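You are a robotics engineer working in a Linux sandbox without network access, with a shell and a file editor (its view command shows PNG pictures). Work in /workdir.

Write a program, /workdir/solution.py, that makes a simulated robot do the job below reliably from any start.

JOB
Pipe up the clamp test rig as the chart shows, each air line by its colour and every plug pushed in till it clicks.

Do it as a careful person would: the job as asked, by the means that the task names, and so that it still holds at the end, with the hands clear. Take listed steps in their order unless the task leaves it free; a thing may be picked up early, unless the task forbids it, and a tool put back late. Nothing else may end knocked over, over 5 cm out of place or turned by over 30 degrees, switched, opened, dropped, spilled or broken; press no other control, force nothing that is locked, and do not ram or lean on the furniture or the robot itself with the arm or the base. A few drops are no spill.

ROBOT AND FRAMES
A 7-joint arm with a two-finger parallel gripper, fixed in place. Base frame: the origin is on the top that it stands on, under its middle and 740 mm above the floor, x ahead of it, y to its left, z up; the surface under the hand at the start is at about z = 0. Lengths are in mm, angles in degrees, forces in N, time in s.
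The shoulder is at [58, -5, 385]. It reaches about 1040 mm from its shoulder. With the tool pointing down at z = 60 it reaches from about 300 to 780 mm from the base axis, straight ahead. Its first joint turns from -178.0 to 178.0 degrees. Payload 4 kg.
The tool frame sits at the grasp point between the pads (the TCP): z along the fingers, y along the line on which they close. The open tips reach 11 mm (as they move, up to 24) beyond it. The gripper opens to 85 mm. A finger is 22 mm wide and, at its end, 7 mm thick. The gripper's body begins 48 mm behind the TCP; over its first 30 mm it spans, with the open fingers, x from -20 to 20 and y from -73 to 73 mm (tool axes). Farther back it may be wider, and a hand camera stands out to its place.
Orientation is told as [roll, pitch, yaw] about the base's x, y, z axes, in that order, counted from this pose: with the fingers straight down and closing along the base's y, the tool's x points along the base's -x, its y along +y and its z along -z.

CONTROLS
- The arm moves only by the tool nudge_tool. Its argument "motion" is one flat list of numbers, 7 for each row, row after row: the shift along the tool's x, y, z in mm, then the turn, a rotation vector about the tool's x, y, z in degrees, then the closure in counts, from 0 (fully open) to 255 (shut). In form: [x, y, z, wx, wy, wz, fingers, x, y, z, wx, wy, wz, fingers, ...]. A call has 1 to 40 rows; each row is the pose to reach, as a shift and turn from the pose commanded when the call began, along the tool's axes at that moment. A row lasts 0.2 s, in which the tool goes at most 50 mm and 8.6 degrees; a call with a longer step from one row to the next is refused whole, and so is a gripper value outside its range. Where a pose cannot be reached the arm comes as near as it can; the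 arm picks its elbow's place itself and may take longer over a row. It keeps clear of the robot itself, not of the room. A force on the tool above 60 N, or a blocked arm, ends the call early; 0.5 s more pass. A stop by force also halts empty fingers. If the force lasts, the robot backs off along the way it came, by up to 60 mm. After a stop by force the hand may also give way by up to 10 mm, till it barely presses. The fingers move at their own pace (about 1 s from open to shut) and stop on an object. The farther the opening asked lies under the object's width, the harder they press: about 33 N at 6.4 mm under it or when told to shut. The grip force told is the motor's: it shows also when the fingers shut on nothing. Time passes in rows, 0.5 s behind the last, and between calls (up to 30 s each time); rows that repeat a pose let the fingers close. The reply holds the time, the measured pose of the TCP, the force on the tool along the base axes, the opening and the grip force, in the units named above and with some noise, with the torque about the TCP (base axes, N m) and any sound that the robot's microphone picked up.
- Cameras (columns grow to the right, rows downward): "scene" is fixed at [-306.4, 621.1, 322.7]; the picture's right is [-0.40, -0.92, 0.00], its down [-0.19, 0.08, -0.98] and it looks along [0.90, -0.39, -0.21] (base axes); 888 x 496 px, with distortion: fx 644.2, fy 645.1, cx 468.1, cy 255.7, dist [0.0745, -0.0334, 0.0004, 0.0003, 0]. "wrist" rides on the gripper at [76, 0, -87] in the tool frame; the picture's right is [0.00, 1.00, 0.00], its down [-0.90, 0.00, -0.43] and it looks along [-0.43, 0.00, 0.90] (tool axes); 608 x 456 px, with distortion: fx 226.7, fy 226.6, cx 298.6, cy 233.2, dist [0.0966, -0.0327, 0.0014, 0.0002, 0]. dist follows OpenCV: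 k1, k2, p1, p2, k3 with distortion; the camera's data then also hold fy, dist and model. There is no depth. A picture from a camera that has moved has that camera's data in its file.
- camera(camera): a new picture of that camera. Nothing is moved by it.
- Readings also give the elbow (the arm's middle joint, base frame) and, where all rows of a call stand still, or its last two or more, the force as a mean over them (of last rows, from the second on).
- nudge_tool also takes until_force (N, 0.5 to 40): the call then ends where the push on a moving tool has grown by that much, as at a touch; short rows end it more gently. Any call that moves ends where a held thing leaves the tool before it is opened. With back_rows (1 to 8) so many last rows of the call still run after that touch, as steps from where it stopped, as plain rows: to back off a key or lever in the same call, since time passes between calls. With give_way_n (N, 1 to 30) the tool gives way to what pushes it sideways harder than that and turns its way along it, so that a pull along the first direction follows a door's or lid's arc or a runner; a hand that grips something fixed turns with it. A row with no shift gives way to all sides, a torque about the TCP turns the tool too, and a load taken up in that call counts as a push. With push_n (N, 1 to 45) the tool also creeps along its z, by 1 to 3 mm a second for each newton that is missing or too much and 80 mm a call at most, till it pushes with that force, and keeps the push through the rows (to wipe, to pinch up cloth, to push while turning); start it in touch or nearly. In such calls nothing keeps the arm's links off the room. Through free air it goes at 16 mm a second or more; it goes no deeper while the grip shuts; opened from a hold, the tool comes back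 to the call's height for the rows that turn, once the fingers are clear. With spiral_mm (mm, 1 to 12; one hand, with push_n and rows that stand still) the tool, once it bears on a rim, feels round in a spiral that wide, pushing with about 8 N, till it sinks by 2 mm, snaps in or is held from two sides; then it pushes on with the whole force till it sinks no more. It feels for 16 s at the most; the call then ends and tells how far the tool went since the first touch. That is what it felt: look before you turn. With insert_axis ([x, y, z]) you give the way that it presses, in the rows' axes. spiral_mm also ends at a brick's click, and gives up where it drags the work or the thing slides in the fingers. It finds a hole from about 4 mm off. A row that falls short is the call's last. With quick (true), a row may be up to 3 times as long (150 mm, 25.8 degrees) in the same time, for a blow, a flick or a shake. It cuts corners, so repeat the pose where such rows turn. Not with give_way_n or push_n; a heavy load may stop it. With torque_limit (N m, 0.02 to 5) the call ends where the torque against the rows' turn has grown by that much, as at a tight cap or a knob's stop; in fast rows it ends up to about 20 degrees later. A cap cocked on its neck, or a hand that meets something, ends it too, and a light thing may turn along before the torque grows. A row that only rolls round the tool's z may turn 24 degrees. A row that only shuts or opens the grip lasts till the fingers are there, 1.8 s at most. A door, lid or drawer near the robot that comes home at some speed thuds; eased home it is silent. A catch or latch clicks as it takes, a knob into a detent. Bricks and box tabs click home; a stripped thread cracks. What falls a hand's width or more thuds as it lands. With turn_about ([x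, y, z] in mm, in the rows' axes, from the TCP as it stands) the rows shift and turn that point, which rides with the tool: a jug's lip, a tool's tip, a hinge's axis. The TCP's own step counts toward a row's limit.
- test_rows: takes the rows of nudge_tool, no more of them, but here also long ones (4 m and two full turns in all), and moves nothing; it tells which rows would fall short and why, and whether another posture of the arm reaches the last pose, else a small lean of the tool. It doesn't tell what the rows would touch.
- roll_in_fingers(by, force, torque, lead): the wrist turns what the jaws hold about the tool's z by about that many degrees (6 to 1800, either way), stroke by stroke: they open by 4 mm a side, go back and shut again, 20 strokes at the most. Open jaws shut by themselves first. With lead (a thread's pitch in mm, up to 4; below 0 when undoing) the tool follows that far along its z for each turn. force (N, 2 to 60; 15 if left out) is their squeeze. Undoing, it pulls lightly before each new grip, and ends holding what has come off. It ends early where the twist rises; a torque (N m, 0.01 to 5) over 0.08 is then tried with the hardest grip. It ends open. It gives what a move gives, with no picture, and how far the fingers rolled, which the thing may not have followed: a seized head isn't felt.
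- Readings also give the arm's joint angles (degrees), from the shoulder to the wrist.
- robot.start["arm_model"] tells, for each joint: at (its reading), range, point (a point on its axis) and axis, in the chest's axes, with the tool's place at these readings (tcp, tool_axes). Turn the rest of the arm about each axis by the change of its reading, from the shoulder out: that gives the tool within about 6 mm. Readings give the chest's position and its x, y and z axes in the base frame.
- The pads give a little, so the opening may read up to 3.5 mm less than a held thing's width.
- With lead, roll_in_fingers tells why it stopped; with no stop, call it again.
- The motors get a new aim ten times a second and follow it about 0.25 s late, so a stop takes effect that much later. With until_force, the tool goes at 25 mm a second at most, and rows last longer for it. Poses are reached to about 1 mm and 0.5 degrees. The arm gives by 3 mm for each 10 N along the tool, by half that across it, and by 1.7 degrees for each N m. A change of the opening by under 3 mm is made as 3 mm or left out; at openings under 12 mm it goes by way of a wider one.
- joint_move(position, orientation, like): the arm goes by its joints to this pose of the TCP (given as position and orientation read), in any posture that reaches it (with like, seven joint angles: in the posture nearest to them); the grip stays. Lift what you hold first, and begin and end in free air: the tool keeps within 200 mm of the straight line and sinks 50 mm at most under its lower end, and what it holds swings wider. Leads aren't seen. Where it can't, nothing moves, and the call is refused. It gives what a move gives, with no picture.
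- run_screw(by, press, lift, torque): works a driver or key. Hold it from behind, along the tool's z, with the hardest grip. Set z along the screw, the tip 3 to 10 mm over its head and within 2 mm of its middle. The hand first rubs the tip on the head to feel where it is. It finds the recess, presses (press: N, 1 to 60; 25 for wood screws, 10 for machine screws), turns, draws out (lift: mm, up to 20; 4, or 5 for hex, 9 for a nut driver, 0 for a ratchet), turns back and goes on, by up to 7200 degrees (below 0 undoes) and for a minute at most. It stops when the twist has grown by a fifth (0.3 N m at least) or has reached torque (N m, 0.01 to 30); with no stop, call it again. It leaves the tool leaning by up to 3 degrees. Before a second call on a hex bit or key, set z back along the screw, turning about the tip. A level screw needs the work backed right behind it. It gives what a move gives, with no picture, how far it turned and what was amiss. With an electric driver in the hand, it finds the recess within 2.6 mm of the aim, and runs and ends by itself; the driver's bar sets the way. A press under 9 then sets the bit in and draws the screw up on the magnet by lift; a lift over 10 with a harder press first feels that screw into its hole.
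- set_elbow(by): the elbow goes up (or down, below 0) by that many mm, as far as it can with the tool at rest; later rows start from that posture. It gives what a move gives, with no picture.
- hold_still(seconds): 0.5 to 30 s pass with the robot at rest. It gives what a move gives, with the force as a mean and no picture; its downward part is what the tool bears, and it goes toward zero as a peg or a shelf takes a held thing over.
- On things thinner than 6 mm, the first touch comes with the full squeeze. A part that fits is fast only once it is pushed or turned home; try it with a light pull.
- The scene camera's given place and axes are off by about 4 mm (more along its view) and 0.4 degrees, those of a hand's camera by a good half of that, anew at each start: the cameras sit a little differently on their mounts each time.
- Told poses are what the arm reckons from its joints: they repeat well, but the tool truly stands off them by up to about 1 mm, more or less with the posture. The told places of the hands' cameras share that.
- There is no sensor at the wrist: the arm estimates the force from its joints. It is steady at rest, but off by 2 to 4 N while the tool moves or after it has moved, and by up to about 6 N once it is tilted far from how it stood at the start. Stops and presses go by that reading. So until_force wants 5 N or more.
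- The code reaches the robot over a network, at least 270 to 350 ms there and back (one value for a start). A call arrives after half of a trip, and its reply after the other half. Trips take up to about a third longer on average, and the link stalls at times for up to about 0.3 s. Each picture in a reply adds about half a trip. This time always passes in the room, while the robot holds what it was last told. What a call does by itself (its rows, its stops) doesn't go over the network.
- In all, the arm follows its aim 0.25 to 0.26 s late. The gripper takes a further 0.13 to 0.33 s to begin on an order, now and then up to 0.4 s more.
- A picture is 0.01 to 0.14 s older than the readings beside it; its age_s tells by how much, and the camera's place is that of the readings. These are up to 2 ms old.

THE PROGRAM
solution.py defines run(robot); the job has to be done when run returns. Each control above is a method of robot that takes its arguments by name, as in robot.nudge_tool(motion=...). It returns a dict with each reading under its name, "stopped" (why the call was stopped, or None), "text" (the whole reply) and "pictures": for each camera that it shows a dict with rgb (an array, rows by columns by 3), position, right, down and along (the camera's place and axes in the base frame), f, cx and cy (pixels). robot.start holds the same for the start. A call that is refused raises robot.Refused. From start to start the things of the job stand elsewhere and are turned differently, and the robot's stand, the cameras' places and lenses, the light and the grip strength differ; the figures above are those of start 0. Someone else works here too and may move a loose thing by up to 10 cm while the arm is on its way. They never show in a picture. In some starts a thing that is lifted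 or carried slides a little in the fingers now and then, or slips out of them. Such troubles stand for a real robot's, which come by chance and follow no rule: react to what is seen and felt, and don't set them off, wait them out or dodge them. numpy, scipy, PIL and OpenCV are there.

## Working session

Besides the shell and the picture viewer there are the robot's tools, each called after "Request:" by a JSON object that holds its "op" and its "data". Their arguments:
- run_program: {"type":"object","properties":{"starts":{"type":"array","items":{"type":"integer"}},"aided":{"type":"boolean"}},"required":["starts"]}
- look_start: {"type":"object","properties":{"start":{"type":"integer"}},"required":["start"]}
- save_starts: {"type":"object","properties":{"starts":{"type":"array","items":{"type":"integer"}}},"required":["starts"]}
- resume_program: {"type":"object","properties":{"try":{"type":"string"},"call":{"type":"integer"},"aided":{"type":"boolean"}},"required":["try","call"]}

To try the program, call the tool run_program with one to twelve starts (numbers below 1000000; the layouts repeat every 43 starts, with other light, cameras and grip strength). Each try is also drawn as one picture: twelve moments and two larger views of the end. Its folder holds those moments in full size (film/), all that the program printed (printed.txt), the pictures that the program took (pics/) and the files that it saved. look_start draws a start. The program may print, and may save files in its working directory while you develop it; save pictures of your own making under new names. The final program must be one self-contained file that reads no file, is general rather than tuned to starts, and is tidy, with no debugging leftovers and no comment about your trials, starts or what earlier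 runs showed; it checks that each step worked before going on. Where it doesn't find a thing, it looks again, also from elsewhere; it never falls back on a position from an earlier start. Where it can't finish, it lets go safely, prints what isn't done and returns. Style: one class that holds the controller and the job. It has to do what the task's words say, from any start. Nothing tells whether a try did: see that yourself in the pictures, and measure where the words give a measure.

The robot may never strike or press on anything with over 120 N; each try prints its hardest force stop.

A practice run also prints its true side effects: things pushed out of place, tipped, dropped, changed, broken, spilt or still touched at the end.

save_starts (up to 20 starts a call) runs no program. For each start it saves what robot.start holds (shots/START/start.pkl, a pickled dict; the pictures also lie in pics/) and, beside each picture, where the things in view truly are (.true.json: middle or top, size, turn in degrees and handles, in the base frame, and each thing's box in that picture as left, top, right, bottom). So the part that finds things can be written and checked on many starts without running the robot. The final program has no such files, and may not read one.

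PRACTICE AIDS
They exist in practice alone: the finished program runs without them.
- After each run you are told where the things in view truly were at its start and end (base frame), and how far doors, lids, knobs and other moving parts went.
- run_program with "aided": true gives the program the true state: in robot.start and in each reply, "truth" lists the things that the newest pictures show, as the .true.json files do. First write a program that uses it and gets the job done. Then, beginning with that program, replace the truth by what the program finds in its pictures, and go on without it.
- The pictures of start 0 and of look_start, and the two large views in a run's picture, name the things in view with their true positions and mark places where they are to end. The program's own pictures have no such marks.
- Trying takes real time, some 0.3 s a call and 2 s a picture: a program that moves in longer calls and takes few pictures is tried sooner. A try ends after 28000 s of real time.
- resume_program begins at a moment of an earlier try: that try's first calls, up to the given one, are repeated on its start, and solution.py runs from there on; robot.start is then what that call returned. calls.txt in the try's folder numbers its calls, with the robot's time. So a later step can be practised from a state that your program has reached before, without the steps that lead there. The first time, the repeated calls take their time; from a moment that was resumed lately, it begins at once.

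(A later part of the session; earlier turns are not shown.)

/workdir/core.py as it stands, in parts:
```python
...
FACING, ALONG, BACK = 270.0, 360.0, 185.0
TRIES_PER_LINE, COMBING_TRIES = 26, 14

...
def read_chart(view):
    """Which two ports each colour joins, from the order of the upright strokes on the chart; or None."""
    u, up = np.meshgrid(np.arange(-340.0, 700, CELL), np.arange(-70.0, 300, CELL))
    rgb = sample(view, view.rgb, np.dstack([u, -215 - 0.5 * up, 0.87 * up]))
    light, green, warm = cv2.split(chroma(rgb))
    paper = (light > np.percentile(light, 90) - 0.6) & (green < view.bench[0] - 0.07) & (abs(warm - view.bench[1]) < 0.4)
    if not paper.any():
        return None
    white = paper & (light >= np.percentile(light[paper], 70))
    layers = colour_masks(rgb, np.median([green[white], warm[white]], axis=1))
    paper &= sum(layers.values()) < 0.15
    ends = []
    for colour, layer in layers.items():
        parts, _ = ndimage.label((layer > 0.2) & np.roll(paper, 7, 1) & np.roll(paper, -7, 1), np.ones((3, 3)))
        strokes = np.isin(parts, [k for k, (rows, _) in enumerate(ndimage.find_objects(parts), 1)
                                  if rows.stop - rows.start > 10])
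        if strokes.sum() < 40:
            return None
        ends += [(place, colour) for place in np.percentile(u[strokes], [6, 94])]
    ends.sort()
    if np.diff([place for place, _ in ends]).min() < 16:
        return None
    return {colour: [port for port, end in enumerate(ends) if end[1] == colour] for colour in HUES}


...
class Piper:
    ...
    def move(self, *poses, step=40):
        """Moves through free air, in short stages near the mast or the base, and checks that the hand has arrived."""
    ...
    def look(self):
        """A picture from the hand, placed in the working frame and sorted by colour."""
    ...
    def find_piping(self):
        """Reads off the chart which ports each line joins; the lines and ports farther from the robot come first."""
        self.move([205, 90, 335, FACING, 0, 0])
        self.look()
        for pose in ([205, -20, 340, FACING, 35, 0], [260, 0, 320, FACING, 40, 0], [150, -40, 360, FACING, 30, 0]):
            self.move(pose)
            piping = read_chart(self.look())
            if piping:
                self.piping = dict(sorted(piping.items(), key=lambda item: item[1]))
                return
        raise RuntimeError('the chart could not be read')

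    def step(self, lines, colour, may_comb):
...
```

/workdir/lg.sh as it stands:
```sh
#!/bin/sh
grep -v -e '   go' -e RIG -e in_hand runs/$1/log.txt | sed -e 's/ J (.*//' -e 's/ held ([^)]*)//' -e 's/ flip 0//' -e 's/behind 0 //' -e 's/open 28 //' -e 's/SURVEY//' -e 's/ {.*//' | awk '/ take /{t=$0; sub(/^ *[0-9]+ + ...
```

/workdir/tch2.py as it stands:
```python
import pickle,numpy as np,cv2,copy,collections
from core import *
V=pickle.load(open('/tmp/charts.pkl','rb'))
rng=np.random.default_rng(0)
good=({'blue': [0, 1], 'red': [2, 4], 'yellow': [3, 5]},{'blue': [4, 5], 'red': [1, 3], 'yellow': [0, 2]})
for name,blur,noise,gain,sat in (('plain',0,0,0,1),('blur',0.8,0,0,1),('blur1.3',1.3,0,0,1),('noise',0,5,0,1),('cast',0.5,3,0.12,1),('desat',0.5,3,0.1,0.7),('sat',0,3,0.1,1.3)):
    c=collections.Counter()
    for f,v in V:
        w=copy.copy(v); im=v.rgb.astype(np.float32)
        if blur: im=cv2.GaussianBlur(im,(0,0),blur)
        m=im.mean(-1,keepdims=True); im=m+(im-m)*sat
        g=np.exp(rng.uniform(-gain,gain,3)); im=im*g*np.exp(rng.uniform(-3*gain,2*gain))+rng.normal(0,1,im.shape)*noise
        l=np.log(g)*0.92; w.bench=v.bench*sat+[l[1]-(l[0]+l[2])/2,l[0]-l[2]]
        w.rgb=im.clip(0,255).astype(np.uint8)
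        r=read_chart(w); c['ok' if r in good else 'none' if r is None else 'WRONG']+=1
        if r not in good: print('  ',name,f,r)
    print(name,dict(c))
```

View /tmp/a.png

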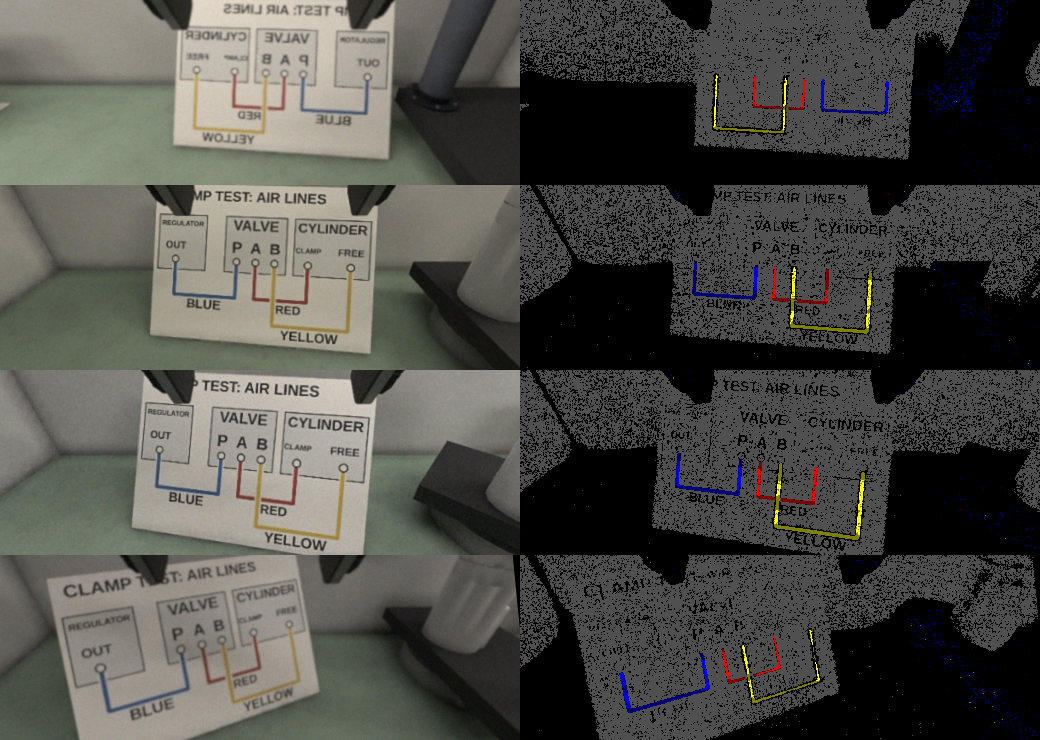

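```bash
cd /workdir && python - <<'E'
s=open('core.py').read()
def rep(a,b):
    global s
    assert s.count(a)==1,(s.count(a),a)
    s=s.replace(a,b)
rep("    paper &= sum(layers.values()) < 0.15\n","    paper = ndimage.median_filter(paper & (sum(layers.values()) < 0.15), 5)\n")
rep("""        for pose in ([205, -20, 340, FACING, 35, 0], [260, 0, 320, FACING, 40, 0], [150, -40, 360, FACING, 30, 0]):
            self.move(pose)
            piping = read_chart(self.look())
            if piping:
                self.piping = dict(sorted(piping.items(), key=lambda item: item[1]))
                return
        raise RuntimeError('the chart could not be read')
""","""        readings = []
        for u, n, z, lean in ((205, -20, 340, 35), (260, 0, 320, 40), (150, -40, 360, 30), (110, 0, 320, 40),
                              (230, -50, 340, 30), (205, 40, 300, 45)):
            self.move([u, n, z, FACING, lean, 0])
            piping = read_chart(self.look())
            if piping and piping in readings:
                self.piping = dict(sorted(piping.items(), key=lambda item: item[1]))
                return
            readings.append(piping)
        raise RuntimeError('the chart could not be read')
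""")
rep('''"""Reads off the chart which ports each line joins; the lines and ports farther from the robot come first."""''','''"""Reads the chart till two views agree; the lines and ports farther from the robot come first."""''')
open('core.py','w').write(s)
E
python tch2.py; for s in 56 43 61; do ./lg.sh 014_start$s | cut -c1-150; done
```

```text
plain {'ok': 34}
blur {'ok': 34}
blur1.3 {'ok': 34}
noise {'ok': 34}
cast {'ok': 34}
   desat runs/013_start57/pics/023_wrist.png None
desat {'ok': 33, 'none': 1}
sat {'ok': 34}
  35 PIPING
  38 #0 b<r (-70 56 183) (281 17 348) | r (94 23 200) (444 82 359) | y (78 123 188) (463 168 6)
        take red 1 (444 82 25 359 0 0) square w 17.6 -> lay (565 76) 360
  68 #1 b<r (-70 57 182) (282 17 349) | r (216 15 196) (566 76 1) | y (79 123 187) (462 169 7)
        take red 0 (447 67 25 188 0 0) behind 247 open 15 ROUGH w 5.6 -> lay (206 76) 185
  95 #2 b<r (-70 56 181) (284 17 355) | r (228 15 195) (576 101 10) | y (79 123 187) (462 168 7)
        take red 1 (575 102 25 371 0 0) square w 17.6 -> lay (586 76) 360
 126 #3 b<r (-67 57 179) (288 18 353) | r (235 17 195) (587 77 2) | y (78 123 188) (462 168 7)
        take red 0 (467 66 25 184 0 0) behind 246 open 15 ROUGH w 4.9 -> lay (225 76) 185
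 155 #4 b<r (-66 57 179) (290 18 1) | r (249 16 202) (592 115 9) | y (79 123 187) (462 168 7)
        take red 1 (592 115 25 369 0 0) square w 17.3 -> lay (607 76) 360
 185 #5 b<r (-67 57 179) x(286 26) | r (258 16 187) (611 79 10) | y (78 123 188) (462 168 7)
        take red 0 (461 53 25 192 0 0) behind 215 open 15 ROUGH w 4.9 -> lay (248 76) 185
 214 #6 b (-56 57 177) (300 36 355) | r (263 50 189) (613 122 14) | y (78 123 188) (463 169 7)
        take red 1 (613 123 25 374 0 0) square w 17.6 -> lay (618 76) 360
 244 #7 b (-56 57 177) (300 36 355) | r (263 51 185) (619 76 0) | y (78 123 187) (462 169 7)
        take red 0 (428 68 25 194 0 0) behind 171 open 15 ROUGH w 5.6 -> lay (257 76) 185
 270 #8 b (-56 57 177) (300 36 355) | r (261 70 189) (618 90 359) | y (79 123 188) (462 169 7)
        take red 1 (618 91 25 358 0 0) square w 17.6 -> lay (618 76) 360
 301 #9 b (-56 57 177) (300 36 355) | r (261 70 184) (619 76 358) | y (78 123 187) (463 169 7)
        take yellow 1 (462 169 25 367 0 0) square w 17.6 -> lay (647 212) 360
 330 #10 b (-56 57 177) (300 36 356) | r (262 70 184) (619 77 358) | y (265 163 193) (648 212 2)
        take blue 1 (300 46 31 356 0 -24) ROUGH w 11.2 -> lay (374 120) 360
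 345    MOVE FAILED (300 90 35 356 0 -24) -> (300 88 35 356 -0 -24) (30 63 31 94 -17 48 -37) stopped in row 3: the held thing left the tool; the comma
 345  TROUBLE stopped in row 3: the held thing left the tool; the commanded pose is now the measured one
 355 #11 b (-58 63 176) (301 51 358) | r (262 99 175) (619 76 358) | y (265 162 192) (647 212 2)
        take blue 1 (301 56 28 359 0 -10) ROUGH w 16.7 -> lay (374 120) 360
 383 #12 b (20 76 190) (374 121 6) | r<b (263 114 172) (620 75 355) | y (265 162 193) (648 211 2)
        take blue 0 (19 75 25 190 0 0) square w 17.3 -> lay (11 120) 185
 409 #13 b (13 120 183) (370 124 0) | r (264 109 179) (620 75 356) | y (265 162 193) (647 211 2)
        take red 0 (332 101 25 170 0 0) behind 70 open 15 ROUGH w 4.3 -> lay (257 76) 185
 436 #14 b (13 120 183) (371 125 359) | r (259 73 188) (615 77 352) | y (265 162 192) (647 211 1)
        take blue 0 (12 119 25 183 0 0) square w 17.3 465  PLUG blue 0 True NOCLICK
 469 #15 b (-25 13 263) (282 144 354) | r (259 73 188) (615 77 352) | y (265 162 193) (647 211 2)
 487  AGAIN 0 True
 490 #16 b (-26 5 266) (280 145 355) | r (259 73 188) (615 77 353) | y (265 162 194) (647 211 2)
        take blue 1 (218 148 25 365 0 0) behind 64 open 15 ROUGH w 4.9 -> lay (268 118) 348
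 515 #17 b (-27 5 266) (271 128 345) | r (259 73 188) (614 77 353) | y (264 167 189) (648 211 2)
        take blue 1 (271 128 25 345 0 0) square w 17.6 545  PLUG blue 1 True CLICK
 548 #18 b (-27 5 267) (138 6 272) | r (259 73 188) (614 77 352) | y (264 167 190) (648 211 3)
        take yellow 0 (263 167 25 190 0 0) square w 17.6 -> lay (256 212) 185
 573 #19 b (-26 5 266) (138 6 272) | r (259 73 188) (614 77 353) | y (257 212 185) (642 212 359)
        take red 0 (258 73 25 188 0 0) square w 17.6 604  PLUG red 2 True CLICK
 607 #20 b (-27 5 267) (138 6 272) | r (188 4 271) (463 151 351) | y (257 212 185) (642 211 359)
        take red 1 (463 152 25 352 0 0) square w 17.3 636  PLUG red 4 True CLICK
 639 #21 b (-27 5 267) (138 6 272) | r (188 4 272) (322 4 268) | y (257 212 185) (642 211 359)
        take yellow 0 (256 212 25 185 0 0) square w 17.6 670  PLUG yellow 3 True CLICK
 672 #22 b (-27 4 267) (138 5 271) | r<y (188 4 272) (322 4 267) | y (237 5 269) (518 217 9)
        take yellow 1 (518 218 25 368 0 0) square w 17.6 705  PLUG yellow 5 True CLICK
 710 #23 b (-27 6 267) (138 6 272) | r<y (187 5 271) (321 5 266) | y (237 6 270) (427 6 270)
 710 END 6 mast 177 None
 710 TRUE blue [('(-1.0 10.3 45.0)', -91, 90), ('(148.9 10.7 45.0)', -91, 90)]
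 710 TRUE red [('(194.2 10.7 45.0)', 90, 90), ('(315.8 11.0 45.0)', 89, 89)]
 710 TRUE yellow [('(239.4 10.8 45.0)', -91, 91), ('(412.0 11.2 45.0)', 92, 89)]
  29 PIPING
  32 #0 b (-150 53 179) (205 38 358) | r (92 109 180) (450 106 360) | y (-103 198 176) (283 168 356)
        take blue 1 (206 45 30 359 0 -17) ROUGH w 16.0 -> lay (371 76) 360
  56 #1 b (-150 53 182) (206 83 2) | r (92 109 181) (449 106 360) | y (-103 198 175) (282 168 356)
        take blue 1 (206 83 25 363 0 0) square w 17.6 -> lay (372 76) 360
  84 #2 b (15 72 183) (372 77 360) | r (92 109 181) (450 106 359) | y (-103 199 176) (283 168 357)
        take yellow 1 (283 168 25 356 0 0) square w 17.6 -> lay (648 222) 360
 106    MAST 94 (645 222 82 360 12 0) (98 46 11 112 -45 29 -49)
 115    MAST 94 (622 221 138 360 12 0) (98 39 16 112 -38 37 -53)
 116    MAST 93 (622 220 151 360 12 0) (99 38 16 112 -37 39 -55)
 126 #3 b (15 72 183) (371 77 1) | r (92 109 180) (449 106 360) | y (261 206 184) (647 221 2)
        take red 1 (450 106 25 360 0 0) square w 17.6 -> lay (568 180) 360
 158    MAST 90 (568 180 140 360 0 -0) (100 35 15 119 -19 28 -70)
 159    MAST 88 (567 180 150 360 0 0) (100 34 16 119 -18 30 -70)
 168 #4 b (15 71 183) (371 77 0) | r (214 131 195) (567 181 2) | y (261 205 184) (647 221 1)
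        take red 0 (214 131 25 194 0 0) square w 17.6 -> lay (205 180) 185
 195 #5 b (16 72 183) (371 77 0) | r (204 182 184) (561 182 359) | y (261 205 184) (647 221 3)
        take yellow 0 (338 218 25 187 0 0) behind 81 open 15 ROUGH w 5.1 -> lay (255 222) 185
 220 #6 b (15 72 183) (371 77 0) | r (204 182 185) (561 182 359) | y (258 227 181) (645 230 359)
        take blue 0 (14 72 25 182 0 0) square w 17.6 243  PLUG blue 0 False NOCLICK
 -> lay (-15 75) 185
 256 #7 b (-17 76 187) (324 175 22) | r (204 182 184) (561 182 359) | y (258 227 181) (645 230 0)
        take blue 1 (298 164 25 384 0 0) behind 30 open 15 ROUGH w 4.8 -> lay (372 76) 360
 284 #8 b (14 82 183) (370 76 357) | r (204 182 184) (561 182 359) | y (258 227 180) (645 230 0)
        take blue 0 (13 82 25 182 0 0) square w 17.6 316  PLUG blue 0 True CLICK
 319 #9 b (-27 5 269) (262 163 356) | r (204 181 185) (561 182 359) | y (259 227 180) (645 230 360)
        take blue 1 (262 163 25 356 0 0) open 22 square w 17.6 350  PLUG blue 1 True CLICK
 353 #10 b (-27 5 270) (138 5 270) | r (204 182 185) (561 182 359) | y (258 227 180) (645 230 359)
        take red 1 (562 182 25 359 0 0) square w 17.6 -> lay (568 95) 360
 390 #11 b (-27 6 270) (138 5 270) | r (223 177 158) (567 93 359) | y (258 227 181) (645 230 360)
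        take red 0 (223 177 25 158 0 0) square w 17.6 -> lay (205 95) 185
 418 #12 b (-27 6 270) (138 5 271) | r (204 95 185) (560 94 358) | y (258 227 180) (645 230 359)
        take yellow 1 (642 230 26 359 12 0) ROUGH w 17.6 -> lay (648 212) 360
 455 #13 b (-27 5 270) (138 5 270) | r (204 95 185) (560 94 357) | y (261 229 176) (646 209 2)
        take red 0 (203 96 25 185 0 0) square w 17.6 486  PLUG red 2 True CLICK
 488 #14 b (-27 5 270) (138 5 270) | r (188 5 270) (458 170 357) | y (261 228 175) (647 209 2)
        take red 1 (459 170 25 357 0 0) square w 17.3 522  PLUG red 4 True CLICK
 526 #15 b (-27 5 270) (138 5 270) | r (187 5 270) (322 4 271) | y (260 228 176) (646 209 2)
        take yellow 0 (260 229 25 176 0 0) square w 17.6 556  PLUG yellow 3 True NOCLICK
 559 #16 b (-27 5 270) (138 5 270) | r<y (188 5 271) (322 4 271) | y (237 9 267) (528 214 8)
 576  AGAIN 3 True
 579 #17 b (-27 4 270) (137 4 270) | r<y (187 5 271) (322 4 271) | y (237 5 268) (525 215 8)
        take yellow 1 (527 215 25 367 0 0) square w 17.6 620  PLUG yellow 5 True CLICK
 626 #18 b (-28 5 270) (137 6 270) | r<y (187 5 271) (321 5 270) | y (236 6 269) (426 5 273)
 626 END 6 mast 88 None
 626 TRUE blue [('(1.4 11.0 45.0)', -88, 89), ('(151.4 10.9 45.0)', 92, 89)]
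 626 TRUE red [('(196.4 10.9 45.0)', -90, 90), ('(318.4 10.8 45.0)', 90, 90)]
 626 TRUE yellow [('(241.4 10.9 45.0)', -90, 91), ('(414.4 10.8 45.0)', -91, 90)]
  28 PIPING
  32 #0 b (21 46 184) (376 60 2) | r (34 226 150) (369 117 354) | y<r (-73 113 196) (306 186 9)
        take blue 0 (18 53 30 183 0 17) ROUGH w 15.5 -> lay (16 76) 185
  57 #1 b (21 82 181) (375 60 358) | r (34 226 150) (369 117 355) | y<r (-73 113 196) (306 186 9)
        take red 1 (369 118 25 356 0 0) square w 17.6 -> lay (563 222) 360
  96 #2 b (21 82 181) (375 60 359) | r (208 178 174) (560 222 16) | y<r (-72 113 195) (306 187 13)
        take red 0 (353 178 25 177 0 0) behind 152 open 15 ROUGH w 4.8 -> lay (201 222) 185
 124 #3 b (21 81 181) (375 60 359) | r (212 198 193) (565 231 356) | y (-72 113 195) (306 187 12)
        take red 0 (212 199 25 194 0 0) square w 17.2 -> lay (206 222) 185
 152 #4 b (21 82 180) (375 60 358) | r (206 221 185) (562 232 2) | y (-72 113 195) (306 188 12)
 161    MAST 87 (583 232 148 362 -1 0) (100 38 13 110 -13 34 -82)
 163    MAST 89 (583 232 132 362 -1 0) (100 40 12 110 -13 32 -81)
        take red 1 (563 233 25 361 0 0) square w 17.2 -> lay (566 222) 360
 186    MAST 94 (569 220 138 360 -1 -0) (98 38 12 112 -13 32 -77)
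 188    MAST 93 (570 219 147 360 -1 -0) (99 37 13 112 -13 33 -78)
 197 #5 b (21 81 181) (375 60 359) | r (209 221 181) (566 219 1) | y (-72 113 195) (306 187 12)
        take yellow 1 (307 188 25 371 0 0) square w 17.2 -> lay (646 180) 360
 233 #6 b (21 81 181) (375 60 359) | r (209 221 180) (566 219 1) | y (260 160 185) (646 177 2)
        take yellow 0 (259 161 25 184 0 0) square w 17.6 -> lay (255 180) 185
 260 #7 b (21 82 181) (375 60 359) | r (209 221 180) (566 219 1) | y (256 178 185) (642 177 359)
        take blue 0 (19 82 25 180 0 0) square w 17.6 292  PLUG blue 0 True CLICK
 295 #8 b (-27 5 268) (267 150 351) | r (209 221 180) (565 219 2) | y (256 178 185) (641 177 359)
 306  TROUBLE the fingers came down on something
 315 #9 b (-27 5 268) (267 149 351) | r (209 221 180) (565 219 2) | y (257 183 180) (642 177 359)
        take blue 1 (267 150 25 352 0 0) square w 17.6 344  PLUG blue 1 True CLICK
 347 #10 b (-27 5 269) (138 5 270) | r (209 221 181) (566 219 1) | y (257 184 181) (643 177 359)
        take yellow 1 (639 178 26 358 12 0) ROUGH w 17.6 -> lay (646 76) 360
 383 #11 b (-27 5 270) (138 5 270) | r (209 221 180) (566 219 1) | y (279 178 156) (647 69 353)
        take yellow 0 (278 180 25 156 0 0) square w 17.6 -> lay (257 76) 185
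 410 #12 b (-27 5 269) (139 4 269) | r (209 221 180) (566 219 2) | y (258 75 186) (644 71 356)
        take red 0 (208 222 25 180 0 0) square w 17.6 443  PLUG red 2 True CLICK
 446 #13 b (-27 4 269) (138 4 269) | r (187 4 270) (440 223 15) | y (258 75 186) (644 70 357)
        take red 1 (441 224 25 375 0 0) square w 17.2 484  PLUG red 4 True CLICK
 486 #14 b (-27 5 269) (138 5 269) | r (187 4 271) (322 3 272) | y<r (258 75 186) (644 71 357)
        take yellow 0 (258 76 25 185 0 0) square w 17.2 519  PLUG yellow 3 True CLICK
 521 #15 b (-27 5 269) (138 4 269) | r (188 5 272) (322 3 271) | y<r (237 4 269) (539 119 344)
        take yellow 1 (539 120 25 344 0 0) square w 17.6 564  PLUG yellow 5 True CLICK
 570 #16 b (-27 6 269) (138 5 270) | r (187 5 271) (322 3 270) | y<r (237 5 270) (428 5 272)
 570 END 6 mast 87 None
 570 TRUE blue [('(-0.1 11.9 45.0)', -90, 89), ('(149.9 12.0 45.0)', 91, 89)]
 570 TRUE red [('(194.9 12.1 45.0)', -91, 91), ('(316.9 12.2 45.0)', 91, 89)]
 570 TRUE yellow [('(239.9 12.1 45.0)', -91, 91), ('(412.9 12.2 45.0)', 153, 89)]
```

```bash
cd /workdir && sed -i 's/^TRIES_PER_LINE, COMBING_TRIES = 26, 14/TRIES_PER_LINE, COMBING_TRIES = 32, 18/' core.py && cat core.py dev.py > solution.py && python -c "import ast;ast.parse(open('solution.py').read())"
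```

```text
(no output)
```

Request:
{"op": "run_program", "data": {"starts": [52,54,55,58,59,62,63,64,65,66,68,69], "aided": true}}

```text
start 52: the program ran to its end; ended at 499 s after 293 calls; force stops 0; side effects: none; picture: runs/015_start52/film.png
truly, at the start (base frame, mm): blue air line middle [559.0, 382.0, 4.0]; blue air plug middle [746.0, 391.0, 8.0], turned -87.0 degrees; blue air plug middle [372.0, 373.0, 8.0], turned -88.0 degrees; red air line middle [362.0, 407.0, 6.0]; red air plug middle [539.0, 347.0, 8.0], turned -116.0 degrees; red air plug middle [186.0, 468.0, 8.0], turned -110.0 degrees; yellow air line middle [560.0, 493.0, 4.0]; yellow air plug middle [761.0, 474.0, 8.0], turned -96.0 degrees; yellow air plug middle [359.0, 513.0, 8.0], turned -96.0 degrees; piping chart middle [562.0, 41.0, 133.0], turned -159.0 degrees
truly, at the end (base frame, mm): blue air line middle [566.0, 406.0, 36.0]; blue air plug middle [635.0, 310.0, 45.0], turned 180.0 degrees; blue air plug middle [485.0, 310.0, 45.0], turned -2.0 degrees; red air line middle [385.0, 407.0, 33.0]; red air plug middle [440.0, 310.0, 45.0], turned 180.0 degrees; red air plug middle [318.0, 310.0, 45.0], turned 0.0 degrees; yellow air line middle [315.0, 411.0, 35.0]; yellow air plug middle [395.0, 310.0, 45.0], turned 179.0 degrees; yellow air plug middle [222.0, 310.0, 45.0], turned -2.0 degrees
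All six plugs have clicked in.

start 54: the program ran to its end; ended at 878 s after 544 calls; force stops 0; side effects: al yellow a on the floor; al yellow b on the floor; picture: runs/015_start54/film.png
truly, at the start (base frame, mm): blue air line middle [532.0, 236.0, 4.0]; blue air plug middle [719.0, 239.0, 8.0], turned -90.0 degrees; blue air plug middle [346.0, 238.0, 8.0], turned -94.0 degrees; red air line middle [285.0, 276.0, 4.0]; red air plug middle [471.0, 262.0, 8.0], turned -91.0 degrees; red air plug middle [100.0, 303.0, 8.0], turned -100.0 degrees; yellow air line middle [495.0, 374.0, 4.0]; yellow air plug middle [695.0, 398.0, 8.0], turned -83.0 degrees; yellow air plug middle [294.0, 350.0, 8.0], turned -83.0 degrees
truly, at the end (base frame, mm): blue air line middle [567.0, 305.0, 34.0]; blue air plug middle [635.0, 210.0, 45.0], turned 180.0 degrees; blue air plug middle [485.0, 210.0, 45.0], turned 1.0 degrees; red air line middle [386.0, 307.0, 33.0]; red air plug middle [440.0, 210.0, 45.0], turned -179.0 degrees; red air plug middle [318.0, 210.0, 45.0], turned 3.0 degrees; yellow air line middle [476.0, 521.0, -736.0]; yellow air plug middle [446.0, 715.0, -732.0], turned 24.0 degrees; piping chart middle [510.0, -44.0, 133.0], turned -176.0 degrees
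Trying again: the yellow line was not found.
Trying again: the yellow line was not found.
Trying again: the yellow line was not found.
Trying again: the yellow line was not found.
Trying again: the yellow line was not found.
Trying again: the yellow line was not found.
Trying again: the yellow line was not found.
Trying again: the yellow line was not found.
Trying again: the yellow line was not found.
Trying again: the yellow line was not found.
Trying again: the yellow line was not found.
Trying again: the yellow line was not found.
Trying again: the yellow line was not found.
Trying again: the yellow line was not found.
Trying again: the yellow line was not found.
Trying again: the yellow line was not found.
Trying again: the yellow line was not found.
Trying again: the yellow line was not found.
Trying again: the yellow line was not found.
Trying again: the yellow line was not found.
Trying again: the yellow line was not found.
Trying again: the yellow line was not found.
Trying again: the yellow line was not found.
Trying again: the yellow line was not found.
Trying again: the yellow line was not found.
Trying again: the yellow line was not found.
Trying again: the yellow line was not found.
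Trying again: the yellow line was not found.
Trying again: the yellow line was not found.
Trying again: the yellow line was not found.
Trying again: the yellow line was not found.
Not done: no plug has clicked into B, FREE.

start 55: the program ran to its end; ended at 388 s after 215 calls; force stops 0; side effects: none; picture: runs/015_start55/film.png
truly, at the start (base frame, mm): blue air line middle [412.0, 16.0, 4.0]; blue air plug middle [270.0, -106.0, 8.0], turned 131.0 degrees; blue air plug middle [553.0, 139.0, 8.0], turned 131.0 degrees; red air line middle [595.0, 121.0, 4.0]; red air plug middle [438.0, 21.0, 8.0], turned 119.0 degrees; red air plug middle [738.0, 242.0, 8.0], turned 135.0 degrees; yellow air line middle [506.0, -13.0, 4.0]; yellow air plug middle [334.0, -119.0, 8.0], turned 122.0 degrees; yellow air plug middle [677.0, 94.0, 8.0], turned 122.0 degrees; piping chart middle [312.0, 331.0, 133.0], turned 45.0 degrees
truly, at the end (base frame, mm): blue air line middle [381.0, -51.0, 34.0]; blue air plug middle [266.0, -32.0, 45.0], turned 44.0 degrees; blue air plug middle [371.0, 74.0, 45.0], turned -134.0 degrees; red air line middle [510.0, 76.0, 34.0]; red air plug middle [403.0, 106.0, 45.0], turned 43.0 degrees; red air plug middle [489.0, 192.0, 45.0], turned -133.0 degrees; yellow air line middle [563.0, 123.0, 31.0]; yellow air plug middle [435.0, 138.0, 45.0], turned 46.0 degrees; yellow air plug middle [557.0, 260.0, 45.0], turned -136.0 degrees; piping chart middle [312.0, 331.0, 133.0], turned 45.0 degrees
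All six plugs have clicked in.

start 58: the program ran to its end; ended at 503 s after 269 calls; force stops 0; side effects: none; picture: runs/015_start58/film.png
truly, at the start (base frame, mm): blue air line middle [528.0, -136.0, 4.0]; blue air plug middle [678.0, -247.0, 8.0], turned -126.0 degrees; blue air plug middle [377.0, -25.0, 8.0], turned -126.0 degrees; red air line middle [401.0, -17.0, 4.0]; red air plug middle [555.0, -123.0, 8.0], turned -124.0 degrees; red air plug middle [247.0, 88.0, 8.0], turned -124.0 degrees; yellow air line middle [576.0, -58.0, 4.0]; yellow air plug middle [716.0, -203.0, 8.0], turned -136.0 degrees; yellow air plug middle [436.0, 87.0, 8.0], turned -136.0 degrees
truly, at the end (base frame, mm): blue air line middle [617.0, -185.0, 34.0]; blue air plug middle [598.0, -300.0, 45.0], turned 136.0 degrees; blue air plug middle [492.0, -194.0, 45.0], turned -45.0 degrees; red air line middle [490.0, -55.0, 31.0]; red air plug middle [460.0, -162.0, 45.0], turned 136.0 degrees; red air plug middle [373.0, -76.0, 45.0], turned -44.0 degrees; yellow air line middle [442.0, -2.0, 33.0]; yellow air plug middle [428.0, -130.0, 45.0], turned 134.0 degrees; yellow air plug middle [306.0, -8.0, 45.0], turned -44.0 degrees
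All six plugs have clicked in.

start 59: the program ran to its end; ended at 455 s after 242 calls; force stops 0; side effects: none; picture: runs/015_start59/film.png
truly, at the start (base frame, mm): blue air line middle [536.0, -67.0, 4.0]; blue air plug middle [699.0, -158.0, 8.0], turned -120.0 degrees; blue air plug middle [370.0, 20.0, 8.0], turned -117.0 degrees; red air line middle [461.0, 14.0, 4.0]; red air plug middle [623.0, -79.0, 8.0], turned -120.0 degrees; red air plug middle [295.0, 102.0, 8.0], turned -115.0 degrees; yellow air line middle [611.0, 22.0, 4.0]; yellow air plug middle [767.0, -107.0, 8.0], turned -130.0 degrees; yellow air plug middle [456.0, 151.0, 8.0], turned -130.0 degrees; piping chart middle [248.0, -253.0, 133.0], turned 124.0 degrees
truly, at the end (base frame, mm): blue air line middle [652.0, -150.0, 33.0]; blue air plug middle [633.0, -265.0, 45.0], turned 137.0 degrees; blue air plug middle [527.0, -159.0, 45.0], turned -44.0 degrees; red air line middle [525.0, -20.0, 32.0]; red air plug middle [495.0, -127.0, 45.0], turned 135.0 degrees; red air plug middle [409.0, -41.0, 45.0], turned -45.0 degrees; yellow air line middle [478.0, 33.0, 34.0]; yellow air plug middle [463.0, -95.0, 45.0], turned 135.0 degrees; yellow air plug middle [341.0, 27.0, 45.0], turned -46.0 degrees; piping chart middle [248.0, -253.0, 133.0], turned 124.0 degrees
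All six plugs have clicked in.

start 62: the program ran to its end; ended at 452 s after 244 calls; force stops 0; side effects: none; picture: runs/015_start62/film.png
truly, at the start (base frame, mm): blue air line middle [517.0, -90.0, 4.0]; blue air plug middle [669.0, -199.0, 8.0], turned -125.0 degrees; blue air plug middle [364.0, 18.0, 8.0], turned -125.0 degrees; red air line middle [468.0, 45.0, 4.0]; red air plug middle [593.0, -94.0, 8.0], turned -138.0 degrees; red air plug middle [343.0, 183.0, 8.0], turned -138.0 degrees; yellow air line middle [580.0, -23.0, 4.0]; yellow air plug middle [729.0, -160.0, 8.0], turned -133.0 degrees; yellow air plug middle [432.0, 114.0, 8.0], turned -133.0 degrees; piping chart middle [236.0, -341.0, 133.0], turned 147.0 degrees
truly, at the end (base frame, mm): blue air line middle [582.0, -150.0, 33.0]; blue air plug middle [562.0, -265.0, 45.0], turned 135.0 degrees; blue air plug middle [456.0, -159.0, 45.0], turned -43.0 degrees; red air line middle [454.0, -20.0, 32.0]; red air plug middle [424.0, -127.0, 45.0], turned 134.0 degrees; red air plug middle [338.0, -41.0, 45.0], turned -43.0 degrees; yellow air line middle [407.0, 33.0, 32.0]; yellow air plug middle [393.0, -95.0, 45.0], turned 136.0 degrees; yellow air plug middle [270.0, 27.0, 45.0], turned -44.0 degrees
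All six plugs have clicked in.

start 63: the program ran to its end; ended at 486 s after 268 calls; force stops 0; side effects: none; picture: runs/015_start63/film.png
truly, at the start (base frame, mm): blue air line middle [554.0, 244.0, 4.0]; blue air plug middle [741.0, 252.0, 8.0], turned -88.0 degrees; blue air plug middle [367.0, 236.0, 8.0], turned -88.0 degrees; red air line middle [355.0, 285.0, 4.0]; red air plug middle [541.0, 306.0, 8.0], turned -83.0 degrees; red air plug middle [169.0, 263.0, 8.0], turned -83.0 degrees; yellow air line middle [411.0, 378.0, 4.0]; yellow air plug middle [610.0, 345.0, 8.0], turned -99.0 degrees; yellow air plug middle [211.0, 411.0, 8.0], turned -99.0 degrees
truly, at the end (base frame, mm): blue air line middle [552.0, 306.0, 43.0]; blue air plug middle [635.0, 210.0, 45.0], turned 1.0 degrees; blue air plug middle [485.0, 210.0, 45.0], turned 177.0 degrees; red air line middle [386.0, 307.0, 32.0]; red air plug middle [440.0, 210.0, 45.0], turned -179.0 degrees; red air plug middle [318.0, 210.0, 45.0], turned -155.0 degrees; yellow air line middle [315.0, 311.0, 35.0]; yellow air plug middle [395.0, 210.0, 45.0], turned -180.0 degrees; yellow air plug middle [222.0, 210.0, 45.0], turned -2.0 degrees; piping chart middle [431.0, -78.0, 133.0], turned 168.0 degrees
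Trying again: the fingers did not close on the line.
All six plugs have clicked in.

start 64: the program ran to its end; ended at 355 s after 200 calls; force stops 0; side effects: none; picture: runs/015_start64/film.png
truly, at the start (base frame, mm): blue air line middle [426.0, 96.0, 4.0]; blue air plug middle [294.0, -37.0, 8.0], turned 135.0 degrees; blue air plug middle [557.0, 229.0, 8.0], turned 135.0 degrees; red air line middle [520.0, 78.0, 4.0]; red air plug middle [407.0, -71.0, 8.0], turned 143.0 degrees; red air plug middle [632.0, 227.0, 8.0], turned 143.0 degrees; yellow air line middle [468.0, -80.0, 4.0]; yellow air plug middle [345.0, -240.0, 8.0], turned 142.0 degrees; yellow air plug middle [592.0, 80.0, 8.0], turned 142.0 degrees; piping chart middle [250.0, 352.0, 133.0], turned 59.0 degrees
truly, at the end (base frame, mm): blue air line middle [380.0, -51.0, 32.0]; blue air plug middle [265.0, -32.0, 45.0], turned 49.0 degrees; blue air plug middle [371.0, 74.0, 45.0], turned -133.0 degrees; red air line middle [511.0, 77.0, 34.0]; red air plug middle [403.0, 106.0, 45.0], turned 44.0 degrees; red air plug middle [489.0, 192.0, 45.0], turned -133.0 degrees; yellow air line middle [563.0, 124.0, 30.0]; yellow air plug middle [435.0, 138.0, 45.0], turned 47.0 degrees; yellow air plug middle [557.0, 260.0, 45.0], turned -135.0 degrees
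All six plugs have clicked in.

start 65: the program ran to its end; ended at 513 s after 287 calls; force stops 0; side effects: none; picture: runs/015_start65/film.png
truly, at the start (base frame, mm): blue air line middle [443.0, 237.0, 4.0]; blue air plug middle [630.0, 234.0, 8.0], turned -91.0 degrees; blue air plug middle [256.0, 240.0, 8.0], turned -91.0 degrees; red air line middle [344.0, 290.0, 4.0]; red air plug middle [525.0, 333.0, 8.0], turned -77.0 degrees; red air plug middle [162.0, 247.0, 8.0], turned -77.0 degrees; yellow air line middle [481.0, 381.0, 4.0]; yellow air plug middle [679.0, 343.0, 8.0], turned -101.0 degrees; yellow air plug middle [282.0, 419.0, 8.0], turned -101.0 degrees; piping chart middle [448.0, -42.0, 133.0], turned -171.0 degrees
truly, at the end (base frame, mm): blue air line middle [567.0, 305.0, 34.0]; blue air plug middle [635.0, 210.0, 45.0], turned 180.0 degrees; blue air plug middle [485.0, 210.0, 45.0], turned 0.0 degrees; red air line middle [385.0, 307.0, 30.0]; red air plug middle [440.0, 210.0, 45.0], turned -179.0 degrees; red air plug middle [318.0, 210.0, 45.0], turned 2.0 degrees; yellow air line middle [315.0, 311.0, 33.0]; yellow air plug middle [395.0, 210.0, 45.0], turned -179.0 degrees; yellow air plug middle [222.0, 210.0, 45.0], turned -1.0 degrees; piping chart middle [448.0, -42.0, 133.0], turned -171.0 degrees
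All six plugs have clicked in.

start 66: the program ran to its end; ended at 641 s after 373 calls; force stops 0; side effects: none; picture: runs/015_start66/film.png
truly, at the start (base frame, mm): blue air line middle [468.0, 255.0, 4.0]; blue air plug middle [654.0, 270.0, 8.0], turned -85.0 degrees; blue air plug middle [282.0, 241.0, 8.0], turned -85.0 degrees; red air line middle [339.0, 335.0, 4.0]; red air plug middle [525.0, 317.0, 8.0], turned -95.0 degrees; red air plug middle [153.0, 352.0, 8.0], turned -95.0 degrees; yellow air line middle [451.0, 364.0, 4.0]; yellow air plug middle [653.0, 375.0, 8.0], turned -87.0 degrees; yellow air plug middle [250.0, 353.0, 8.0], turned -87.0 degrees
truly, at the end (base frame, mm): blue air line middle [566.0, 306.0, 36.0]; blue air plug middle [635.0, 210.0, 45.0], turned 180.0 degrees; blue air plug middle [485.0, 210.0, 45.0], turned -1.0 degrees; red air line middle [385.0, 307.0, 32.0]; red air plug middle [440.0, 210.0, 45.0], turned 180.0 degrees; red air plug middle [318.0, 210.0, 45.0], turned 0.0 degrees; yellow air line middle [311.0, 312.0, 37.0]; yellow air plug middle [395.0, 210.0, 45.0], turned -179.0 degrees; yellow air plug middle [222.0, 210.0, 45.0], turned -178.0 degrees; piping chart middle [410.0, -86.0, 133.0], turned -174.0 degrees
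All six plugs have clicked in.

start 68: the program ran to its end; ended at 695 s after 376 calls; force stops 0; side effects: none; picture: runs/015_start68/film.png
truly, at the start (base frame, mm): blue air line middle [430.0, 65.0, 4.0]; blue air plug middle [285.0, -54.0, 8.0], turned 129.0 degrees; blue air plug middle [575.0, 183.0, 8.0], turned 129.0 degrees; red air line middle [576.0, 89.0, 4.0]; red air plug middle [425.0, -22.0, 8.0], turned 126.0 degrees; red air plug middle [727.0, 200.0, 8.0], turned 126.0 degrees; yellow air line middle [496.0, -3.0, 4.0]; yellow air plug middle [329.0, -116.0, 8.0], turned 124.0 degrees; yellow air plug middle [664.0, 110.0, 8.0], turned 124.0 degrees; piping chart middle [296.0, 399.0, 133.0], turned 62.0 degrees
truly, at the end (base frame, mm): blue air line middle [380.0, -51.0, 32.0]; blue air plug middle [265.0, -32.0, 44.0], turned 53.0 degrees; blue air plug middle [371.0, 74.0, 45.0], turned -133.0 degrees; red air line middle [510.0, 76.0, 34.0]; red air plug middle [403.0, 106.0, 45.0], turned 45.0 degrees; red air plug middle [489.0, 192.0, 45.0], turned -135.0 degrees; yellow air line middle [563.0, 124.0, 30.0]; yellow air plug middle [435.0, 138.0, 45.0], turned 46.0 degrees; yellow air plug middle [557.0, 260.0, 45.0], turned -134.0 degrees
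All six plugs have clicked in.

start 69: the program ran to its end; ended at 441 s after 234 calls; force stops 0; side effects: none; picture: runs/015_start69/film.png
truly, at the start (base frame, mm): blue air line middle [645.0, -191.0, 4.0]; blue air plug middle [770.0, -330.0, 8.0], turned -138.0 degrees; blue air plug middle [520.0, -52.0, 8.0], turned -138.0 degrees; red air line middle [439.0, 34.0, 4.0]; red air plug middle [595.0, -70.0, 8.0], turned -124.0 degrees; red air plug middle [283.0, 138.0, 8.0], turned -124.0 degrees; yellow air line middle [575.0, 32.0, 4.0]; yellow air plug middle [713.0, -115.0, 8.0], turned -137.0 degrees; yellow air plug middle [437.0, 180.0, 8.0], turned -137.0 degrees; piping chart middle [269.0, -297.0, 133.0], turned 151.0 degrees
truly, at the end (base frame, mm): blue air line middle [652.0, -149.0, 35.0]; blue air plug middle [633.0, -265.0, 45.0], turned 135.0 degrees; blue air plug middle [527.0, -159.0, 45.0], turned -46.0 degrees; red air line middle [524.0, -19.0, 32.0]; red air plug middle [495.0, -127.0, 45.0], turned 136.0 degrees; red air plug middle [409.0, -41.0, 45.0], turned -45.0 degrees; yellow air line middle [478.0, 33.0, 34.0]; yellow air plug middle [463.0, -95.0, 45.0], turned 136.0 degrees; yellow air plug middle [341.0, 27.0, 45.0], turned -46.0 degrees; piping chart middle [269.0, -297.0, 133.0], turned 151.0 degrees
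All six plugs have clicked in.
```

```bash
cd /workdir; ./lg.sh 015_start54 | grep -v MAST | head -40 | cut -c1-150; python - <<'E'
import cv2
im=cv2.imread('runs/015_start54/sheet.png'); cv2.imwrite('/tmp/a.png',im[:185*5])
E
```

```text
  26 PIPING
  29 #0 b (-73 41 181) (281 38 4) | r (173 63 183) (527 102 10) | y (-51 199 174) (333 152 354)
        take blue 1 (281 45 30 365 0 -17) ROUGH w 16.1 -> lay (369 120) 360
  53 #1 b (-72 41 183) (282 84 6) | r (175 77 195) (529 103 1) | y (-50 199 173) (334 152 353)
        take yellow 1 (334 153 25 354 0 0) square w 17.5 -> lay (647 222) 360
  92 #2 b (-72 41 183) (282 84 6) | r (175 77 194) (529 103 1) | y (262 189 189) (647 223 2)
        take yellow 0 (262 189 25 189 0 0) square w 17.5 -> lay (256 222) 185
 118 #3 b (-72 41 183) (282 84 7) | r (175 77 195) (528 103 1) | y (256 222 185) (641 222 359)
        take red 1 (529 103 25 362 0 0) square w 17.5 -> lay (567 180) 360
 164 #4 b (-73 41 182) (282 84 7) | r (222 95 205) (566 181 2) | y (256 222 185) (642 222 359)
        take red 0 (248 108 25 207 0 0) behind 33 open 15 ROUGH w 4.3 -> lay (205 180) 185
 190 #5 b (-72 41 183) (282 84 7) | r (210 181 183) (567 184 1) | y (256 223 185) (641 222 359)
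        take blue 1 (282 84 25 368 0 0) square w 17.5 -> lay (372 76) 360
 215 #6 b (17 54 188) (372 77 360) | r (210 181 182) (567 183 1) | y (256 223 185) (641 222 359)
        take blue 0 (16 58 28 187 0 10) ROUGH w 16.3 -> lay (11 75) 185
 243 #7 b (11 76 186) (367 79 358) | r (210 181 182) (567 183 1) | y (256 222 185) (641 222 358)
        take blue 0 (11 76 25 185 0 0) square w 17.5 274  PLUG blue 0 True CLICK
 277 #8 b (-27 5 268) (266 160 355) | r (210 181 183) (567 184 1) | y (256 223 185) (642 222 359)
        take blue 1 (266 160 25 355 0 0) open 22 square w 17.5 308  PLUG blue 1 True CLICK
 310 #9 b (-27 5 269) (138 6 270) | r (210 181 182) (567 183 1) | y (256 222 185) (641 222 359)
        take red 1 (567 184 25 361 0 0) square w 17.5 -> lay (567 95) 360
 348 #10 b (-27 5 269) (138 5 270) | r (223 176 159) (567 94 360) | y (256 222 185) (641 222 358)
        take red 0 (222 177 25 158 0 0) square w 17.5 -> lay (205 95) 185
 376 #11 b (-28 4 268) (137 5 269) | r (204 93 185) (561 94 358) | y (255 223 185) (642 222 359)
        take red 0 (204 94 25 185 0 0) square w 17.5 408  PLUG red 2 True CLICK
 411 #12 b (-27 5 269) (138 6 271) | r (188 5 270) (461 164 356) | y (257 223 185) (641 222 359)
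        take red 1 (461 164 25 356 0 0) square w 17.5 449  PLUG red 4 True CLICK
 452 #13 b (-26 5 269) (138 5 270) | r (188 5 271) (321 5 271) | y (256 223 185) (641 222 359)
        take yellow 0 (256 223 25 185 0 0) square w 17.5 477  PLUG yellow 3 False NOCLICK
 -> lay (204 195) 185
 500 #14 b (-14 1 271) (151 1 272) | r (201 0 272) (334 0 273)
 500  TROUBLE the yellow line was not found
 512 #15 b (-14 2 270) (151 1 272) | r (200 1 272) (334 1 272)
 512  TROUBLE the yellow line was not found
 524 #16 b (-14 1 270) (150 2 271) | r (200 2 272) (334 1 272)
 524  TROUBLE the yellow line was not found
 536 #17 b (-14 2 270) (151 2 272) | r (200 1 272) (334 1 272)
 536  TROUBLE the yellow line was not found
 548 #18 b (-14 1 270) (150 2 271) | r (200 1 273) (334 1 272)
 548  TROUBLE the yellow line was not found
```

View /tmp/a.png

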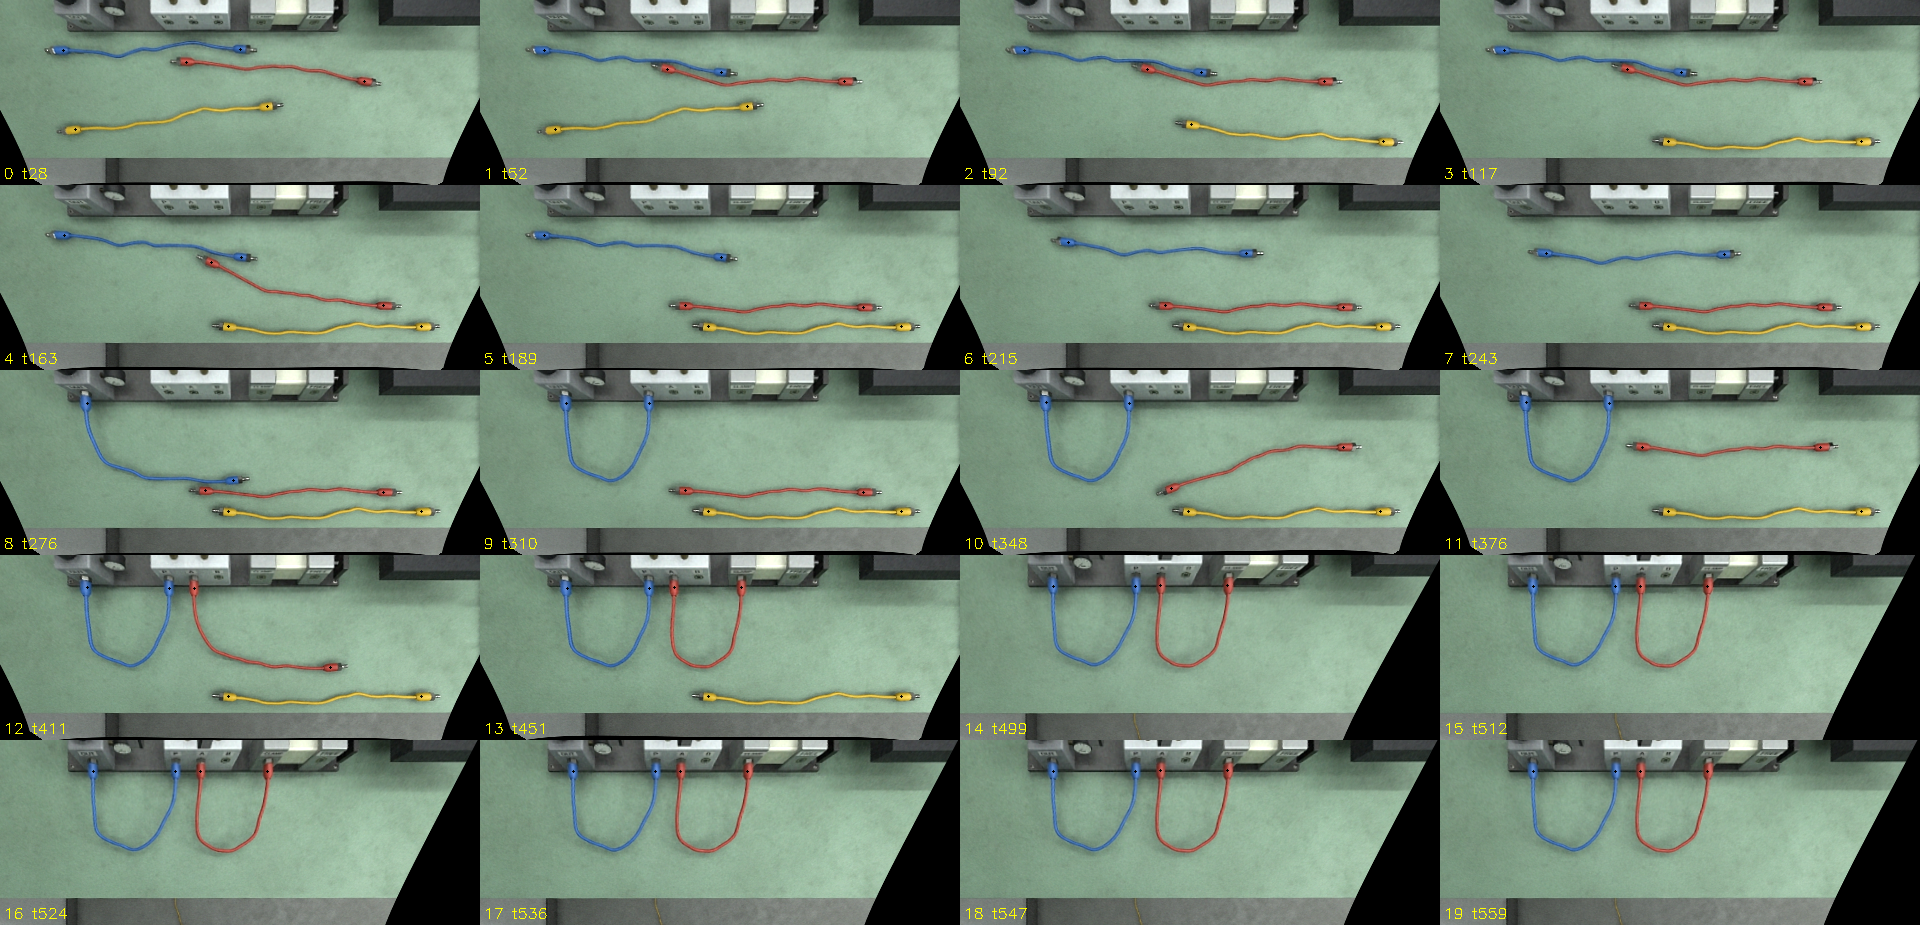

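```bash
cd /workdir && awk '$1>=450 && $1<=501' runs/015_start54/log.txt | cut -c1-190; awk '$1>=240 && $1<=255' runs/014_start43/log.txt | cut -c1-150; awk '$2>=460 && $2<=492 || $1~/^3[01]/' runs/015_start54/calls.txt | cut -c1-120 | head -40; ls runs/015_start54/film
```

```text
 452 SURVEY#13 b (-26 5 269) (138 5 270) | r (188 5 271) (321 5 271) | y (256 223 185) (641 222 359) {0: 20.25, 1: 20.25, 2: 20.0, 4: 20.0}
 465  take yellow 0 (256 223 25 185 0 0) behind 0 open 28 flip 0 square held (0.0 16.4) w 17.5 J (35 65 -32 86 46 43 88)
 472   in_hand (-3.7 -3.2) true (-2.6 0.4 -0.7) tilt 91 dh -1 w 17.5
 477  PLUG yellow 3 False NOCLICK
 477  lay (204 195) 185
 487    go (201.8 196.9 140.0 185.3 0.0 1.4)  -> (200.1 196.3 138.8 185.4 -0.1 2.0) F (-1 0 0) w 27.6 thud, thud 
 496    go ELBOW (35 19 -32 101 11 64 19) -> (51 16 -10 102 4 63 27) dt 1.8 dpose (-0.1 -0.2 -0.4 0.0 0.0 0.0) 
 500 SURVEY#14 b (-14 1 271) (151 1 272) | r (201 0 272) (334 0 273) {0: 20.25, 1: 20.25, 2: 19.25, 4: 19.75}
 500  TROUBLE the yellow line was not found
 243  PLUG blue 0 False NOCLICK
 243  lay (-15 75) 185
30 52.6 s nudge_tool
31 52.9 s camera
267 460.4 s nudge_tool
268 461.4 s nudge_tool
269 463.2 s nudge_tool
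270 465.0 s nudge_tool
271 466.6 s nudge_tool
272 472.0 s nudge_tool
273 472.3 s camera
274 473.5 s nudge_tool
275 477.1 s nudge_tool
276 478.2 s nudge_tool
277 480.6 s nudge_tool
278 482.2 s nudge_tool
279 483.2 s nudge_tool
280 485.2 s nudge_tool
281 487.2 s nudge_tool
282 491.7 s nudge_tool
283 492.0 s camera
300 517.8 s camera
301 520.3 s nudge_tool
302 520.6 s camera
303 524.1 s nudge_tool
304 524.4 s camera
305 526.1 s nudge_tool
306 527.3 s nudge_tool
307 529.3 s nudge_tool
308 529.6 s camera
309 532.2 s nudge_tool
310 532.5 s camera
311 536.0 s nudge_tool
312 536.2 s camera
313 537.9 s nudge_tool
314 539.1 s nudge_tool
315 541.2 s nudge_tool
316 541.5 s camera
317 544.0 s nudge_tool
318 544.3 s camera
319 547.5 s nudge_tool
00_0s.png
01_34s.png
02_70s.png
03_109s.png
04_157s.png
05_223s.png
06_277s.png
07_385s.png
08_536s.png
09_661s.png
10_775s.png
11_878s.png
```

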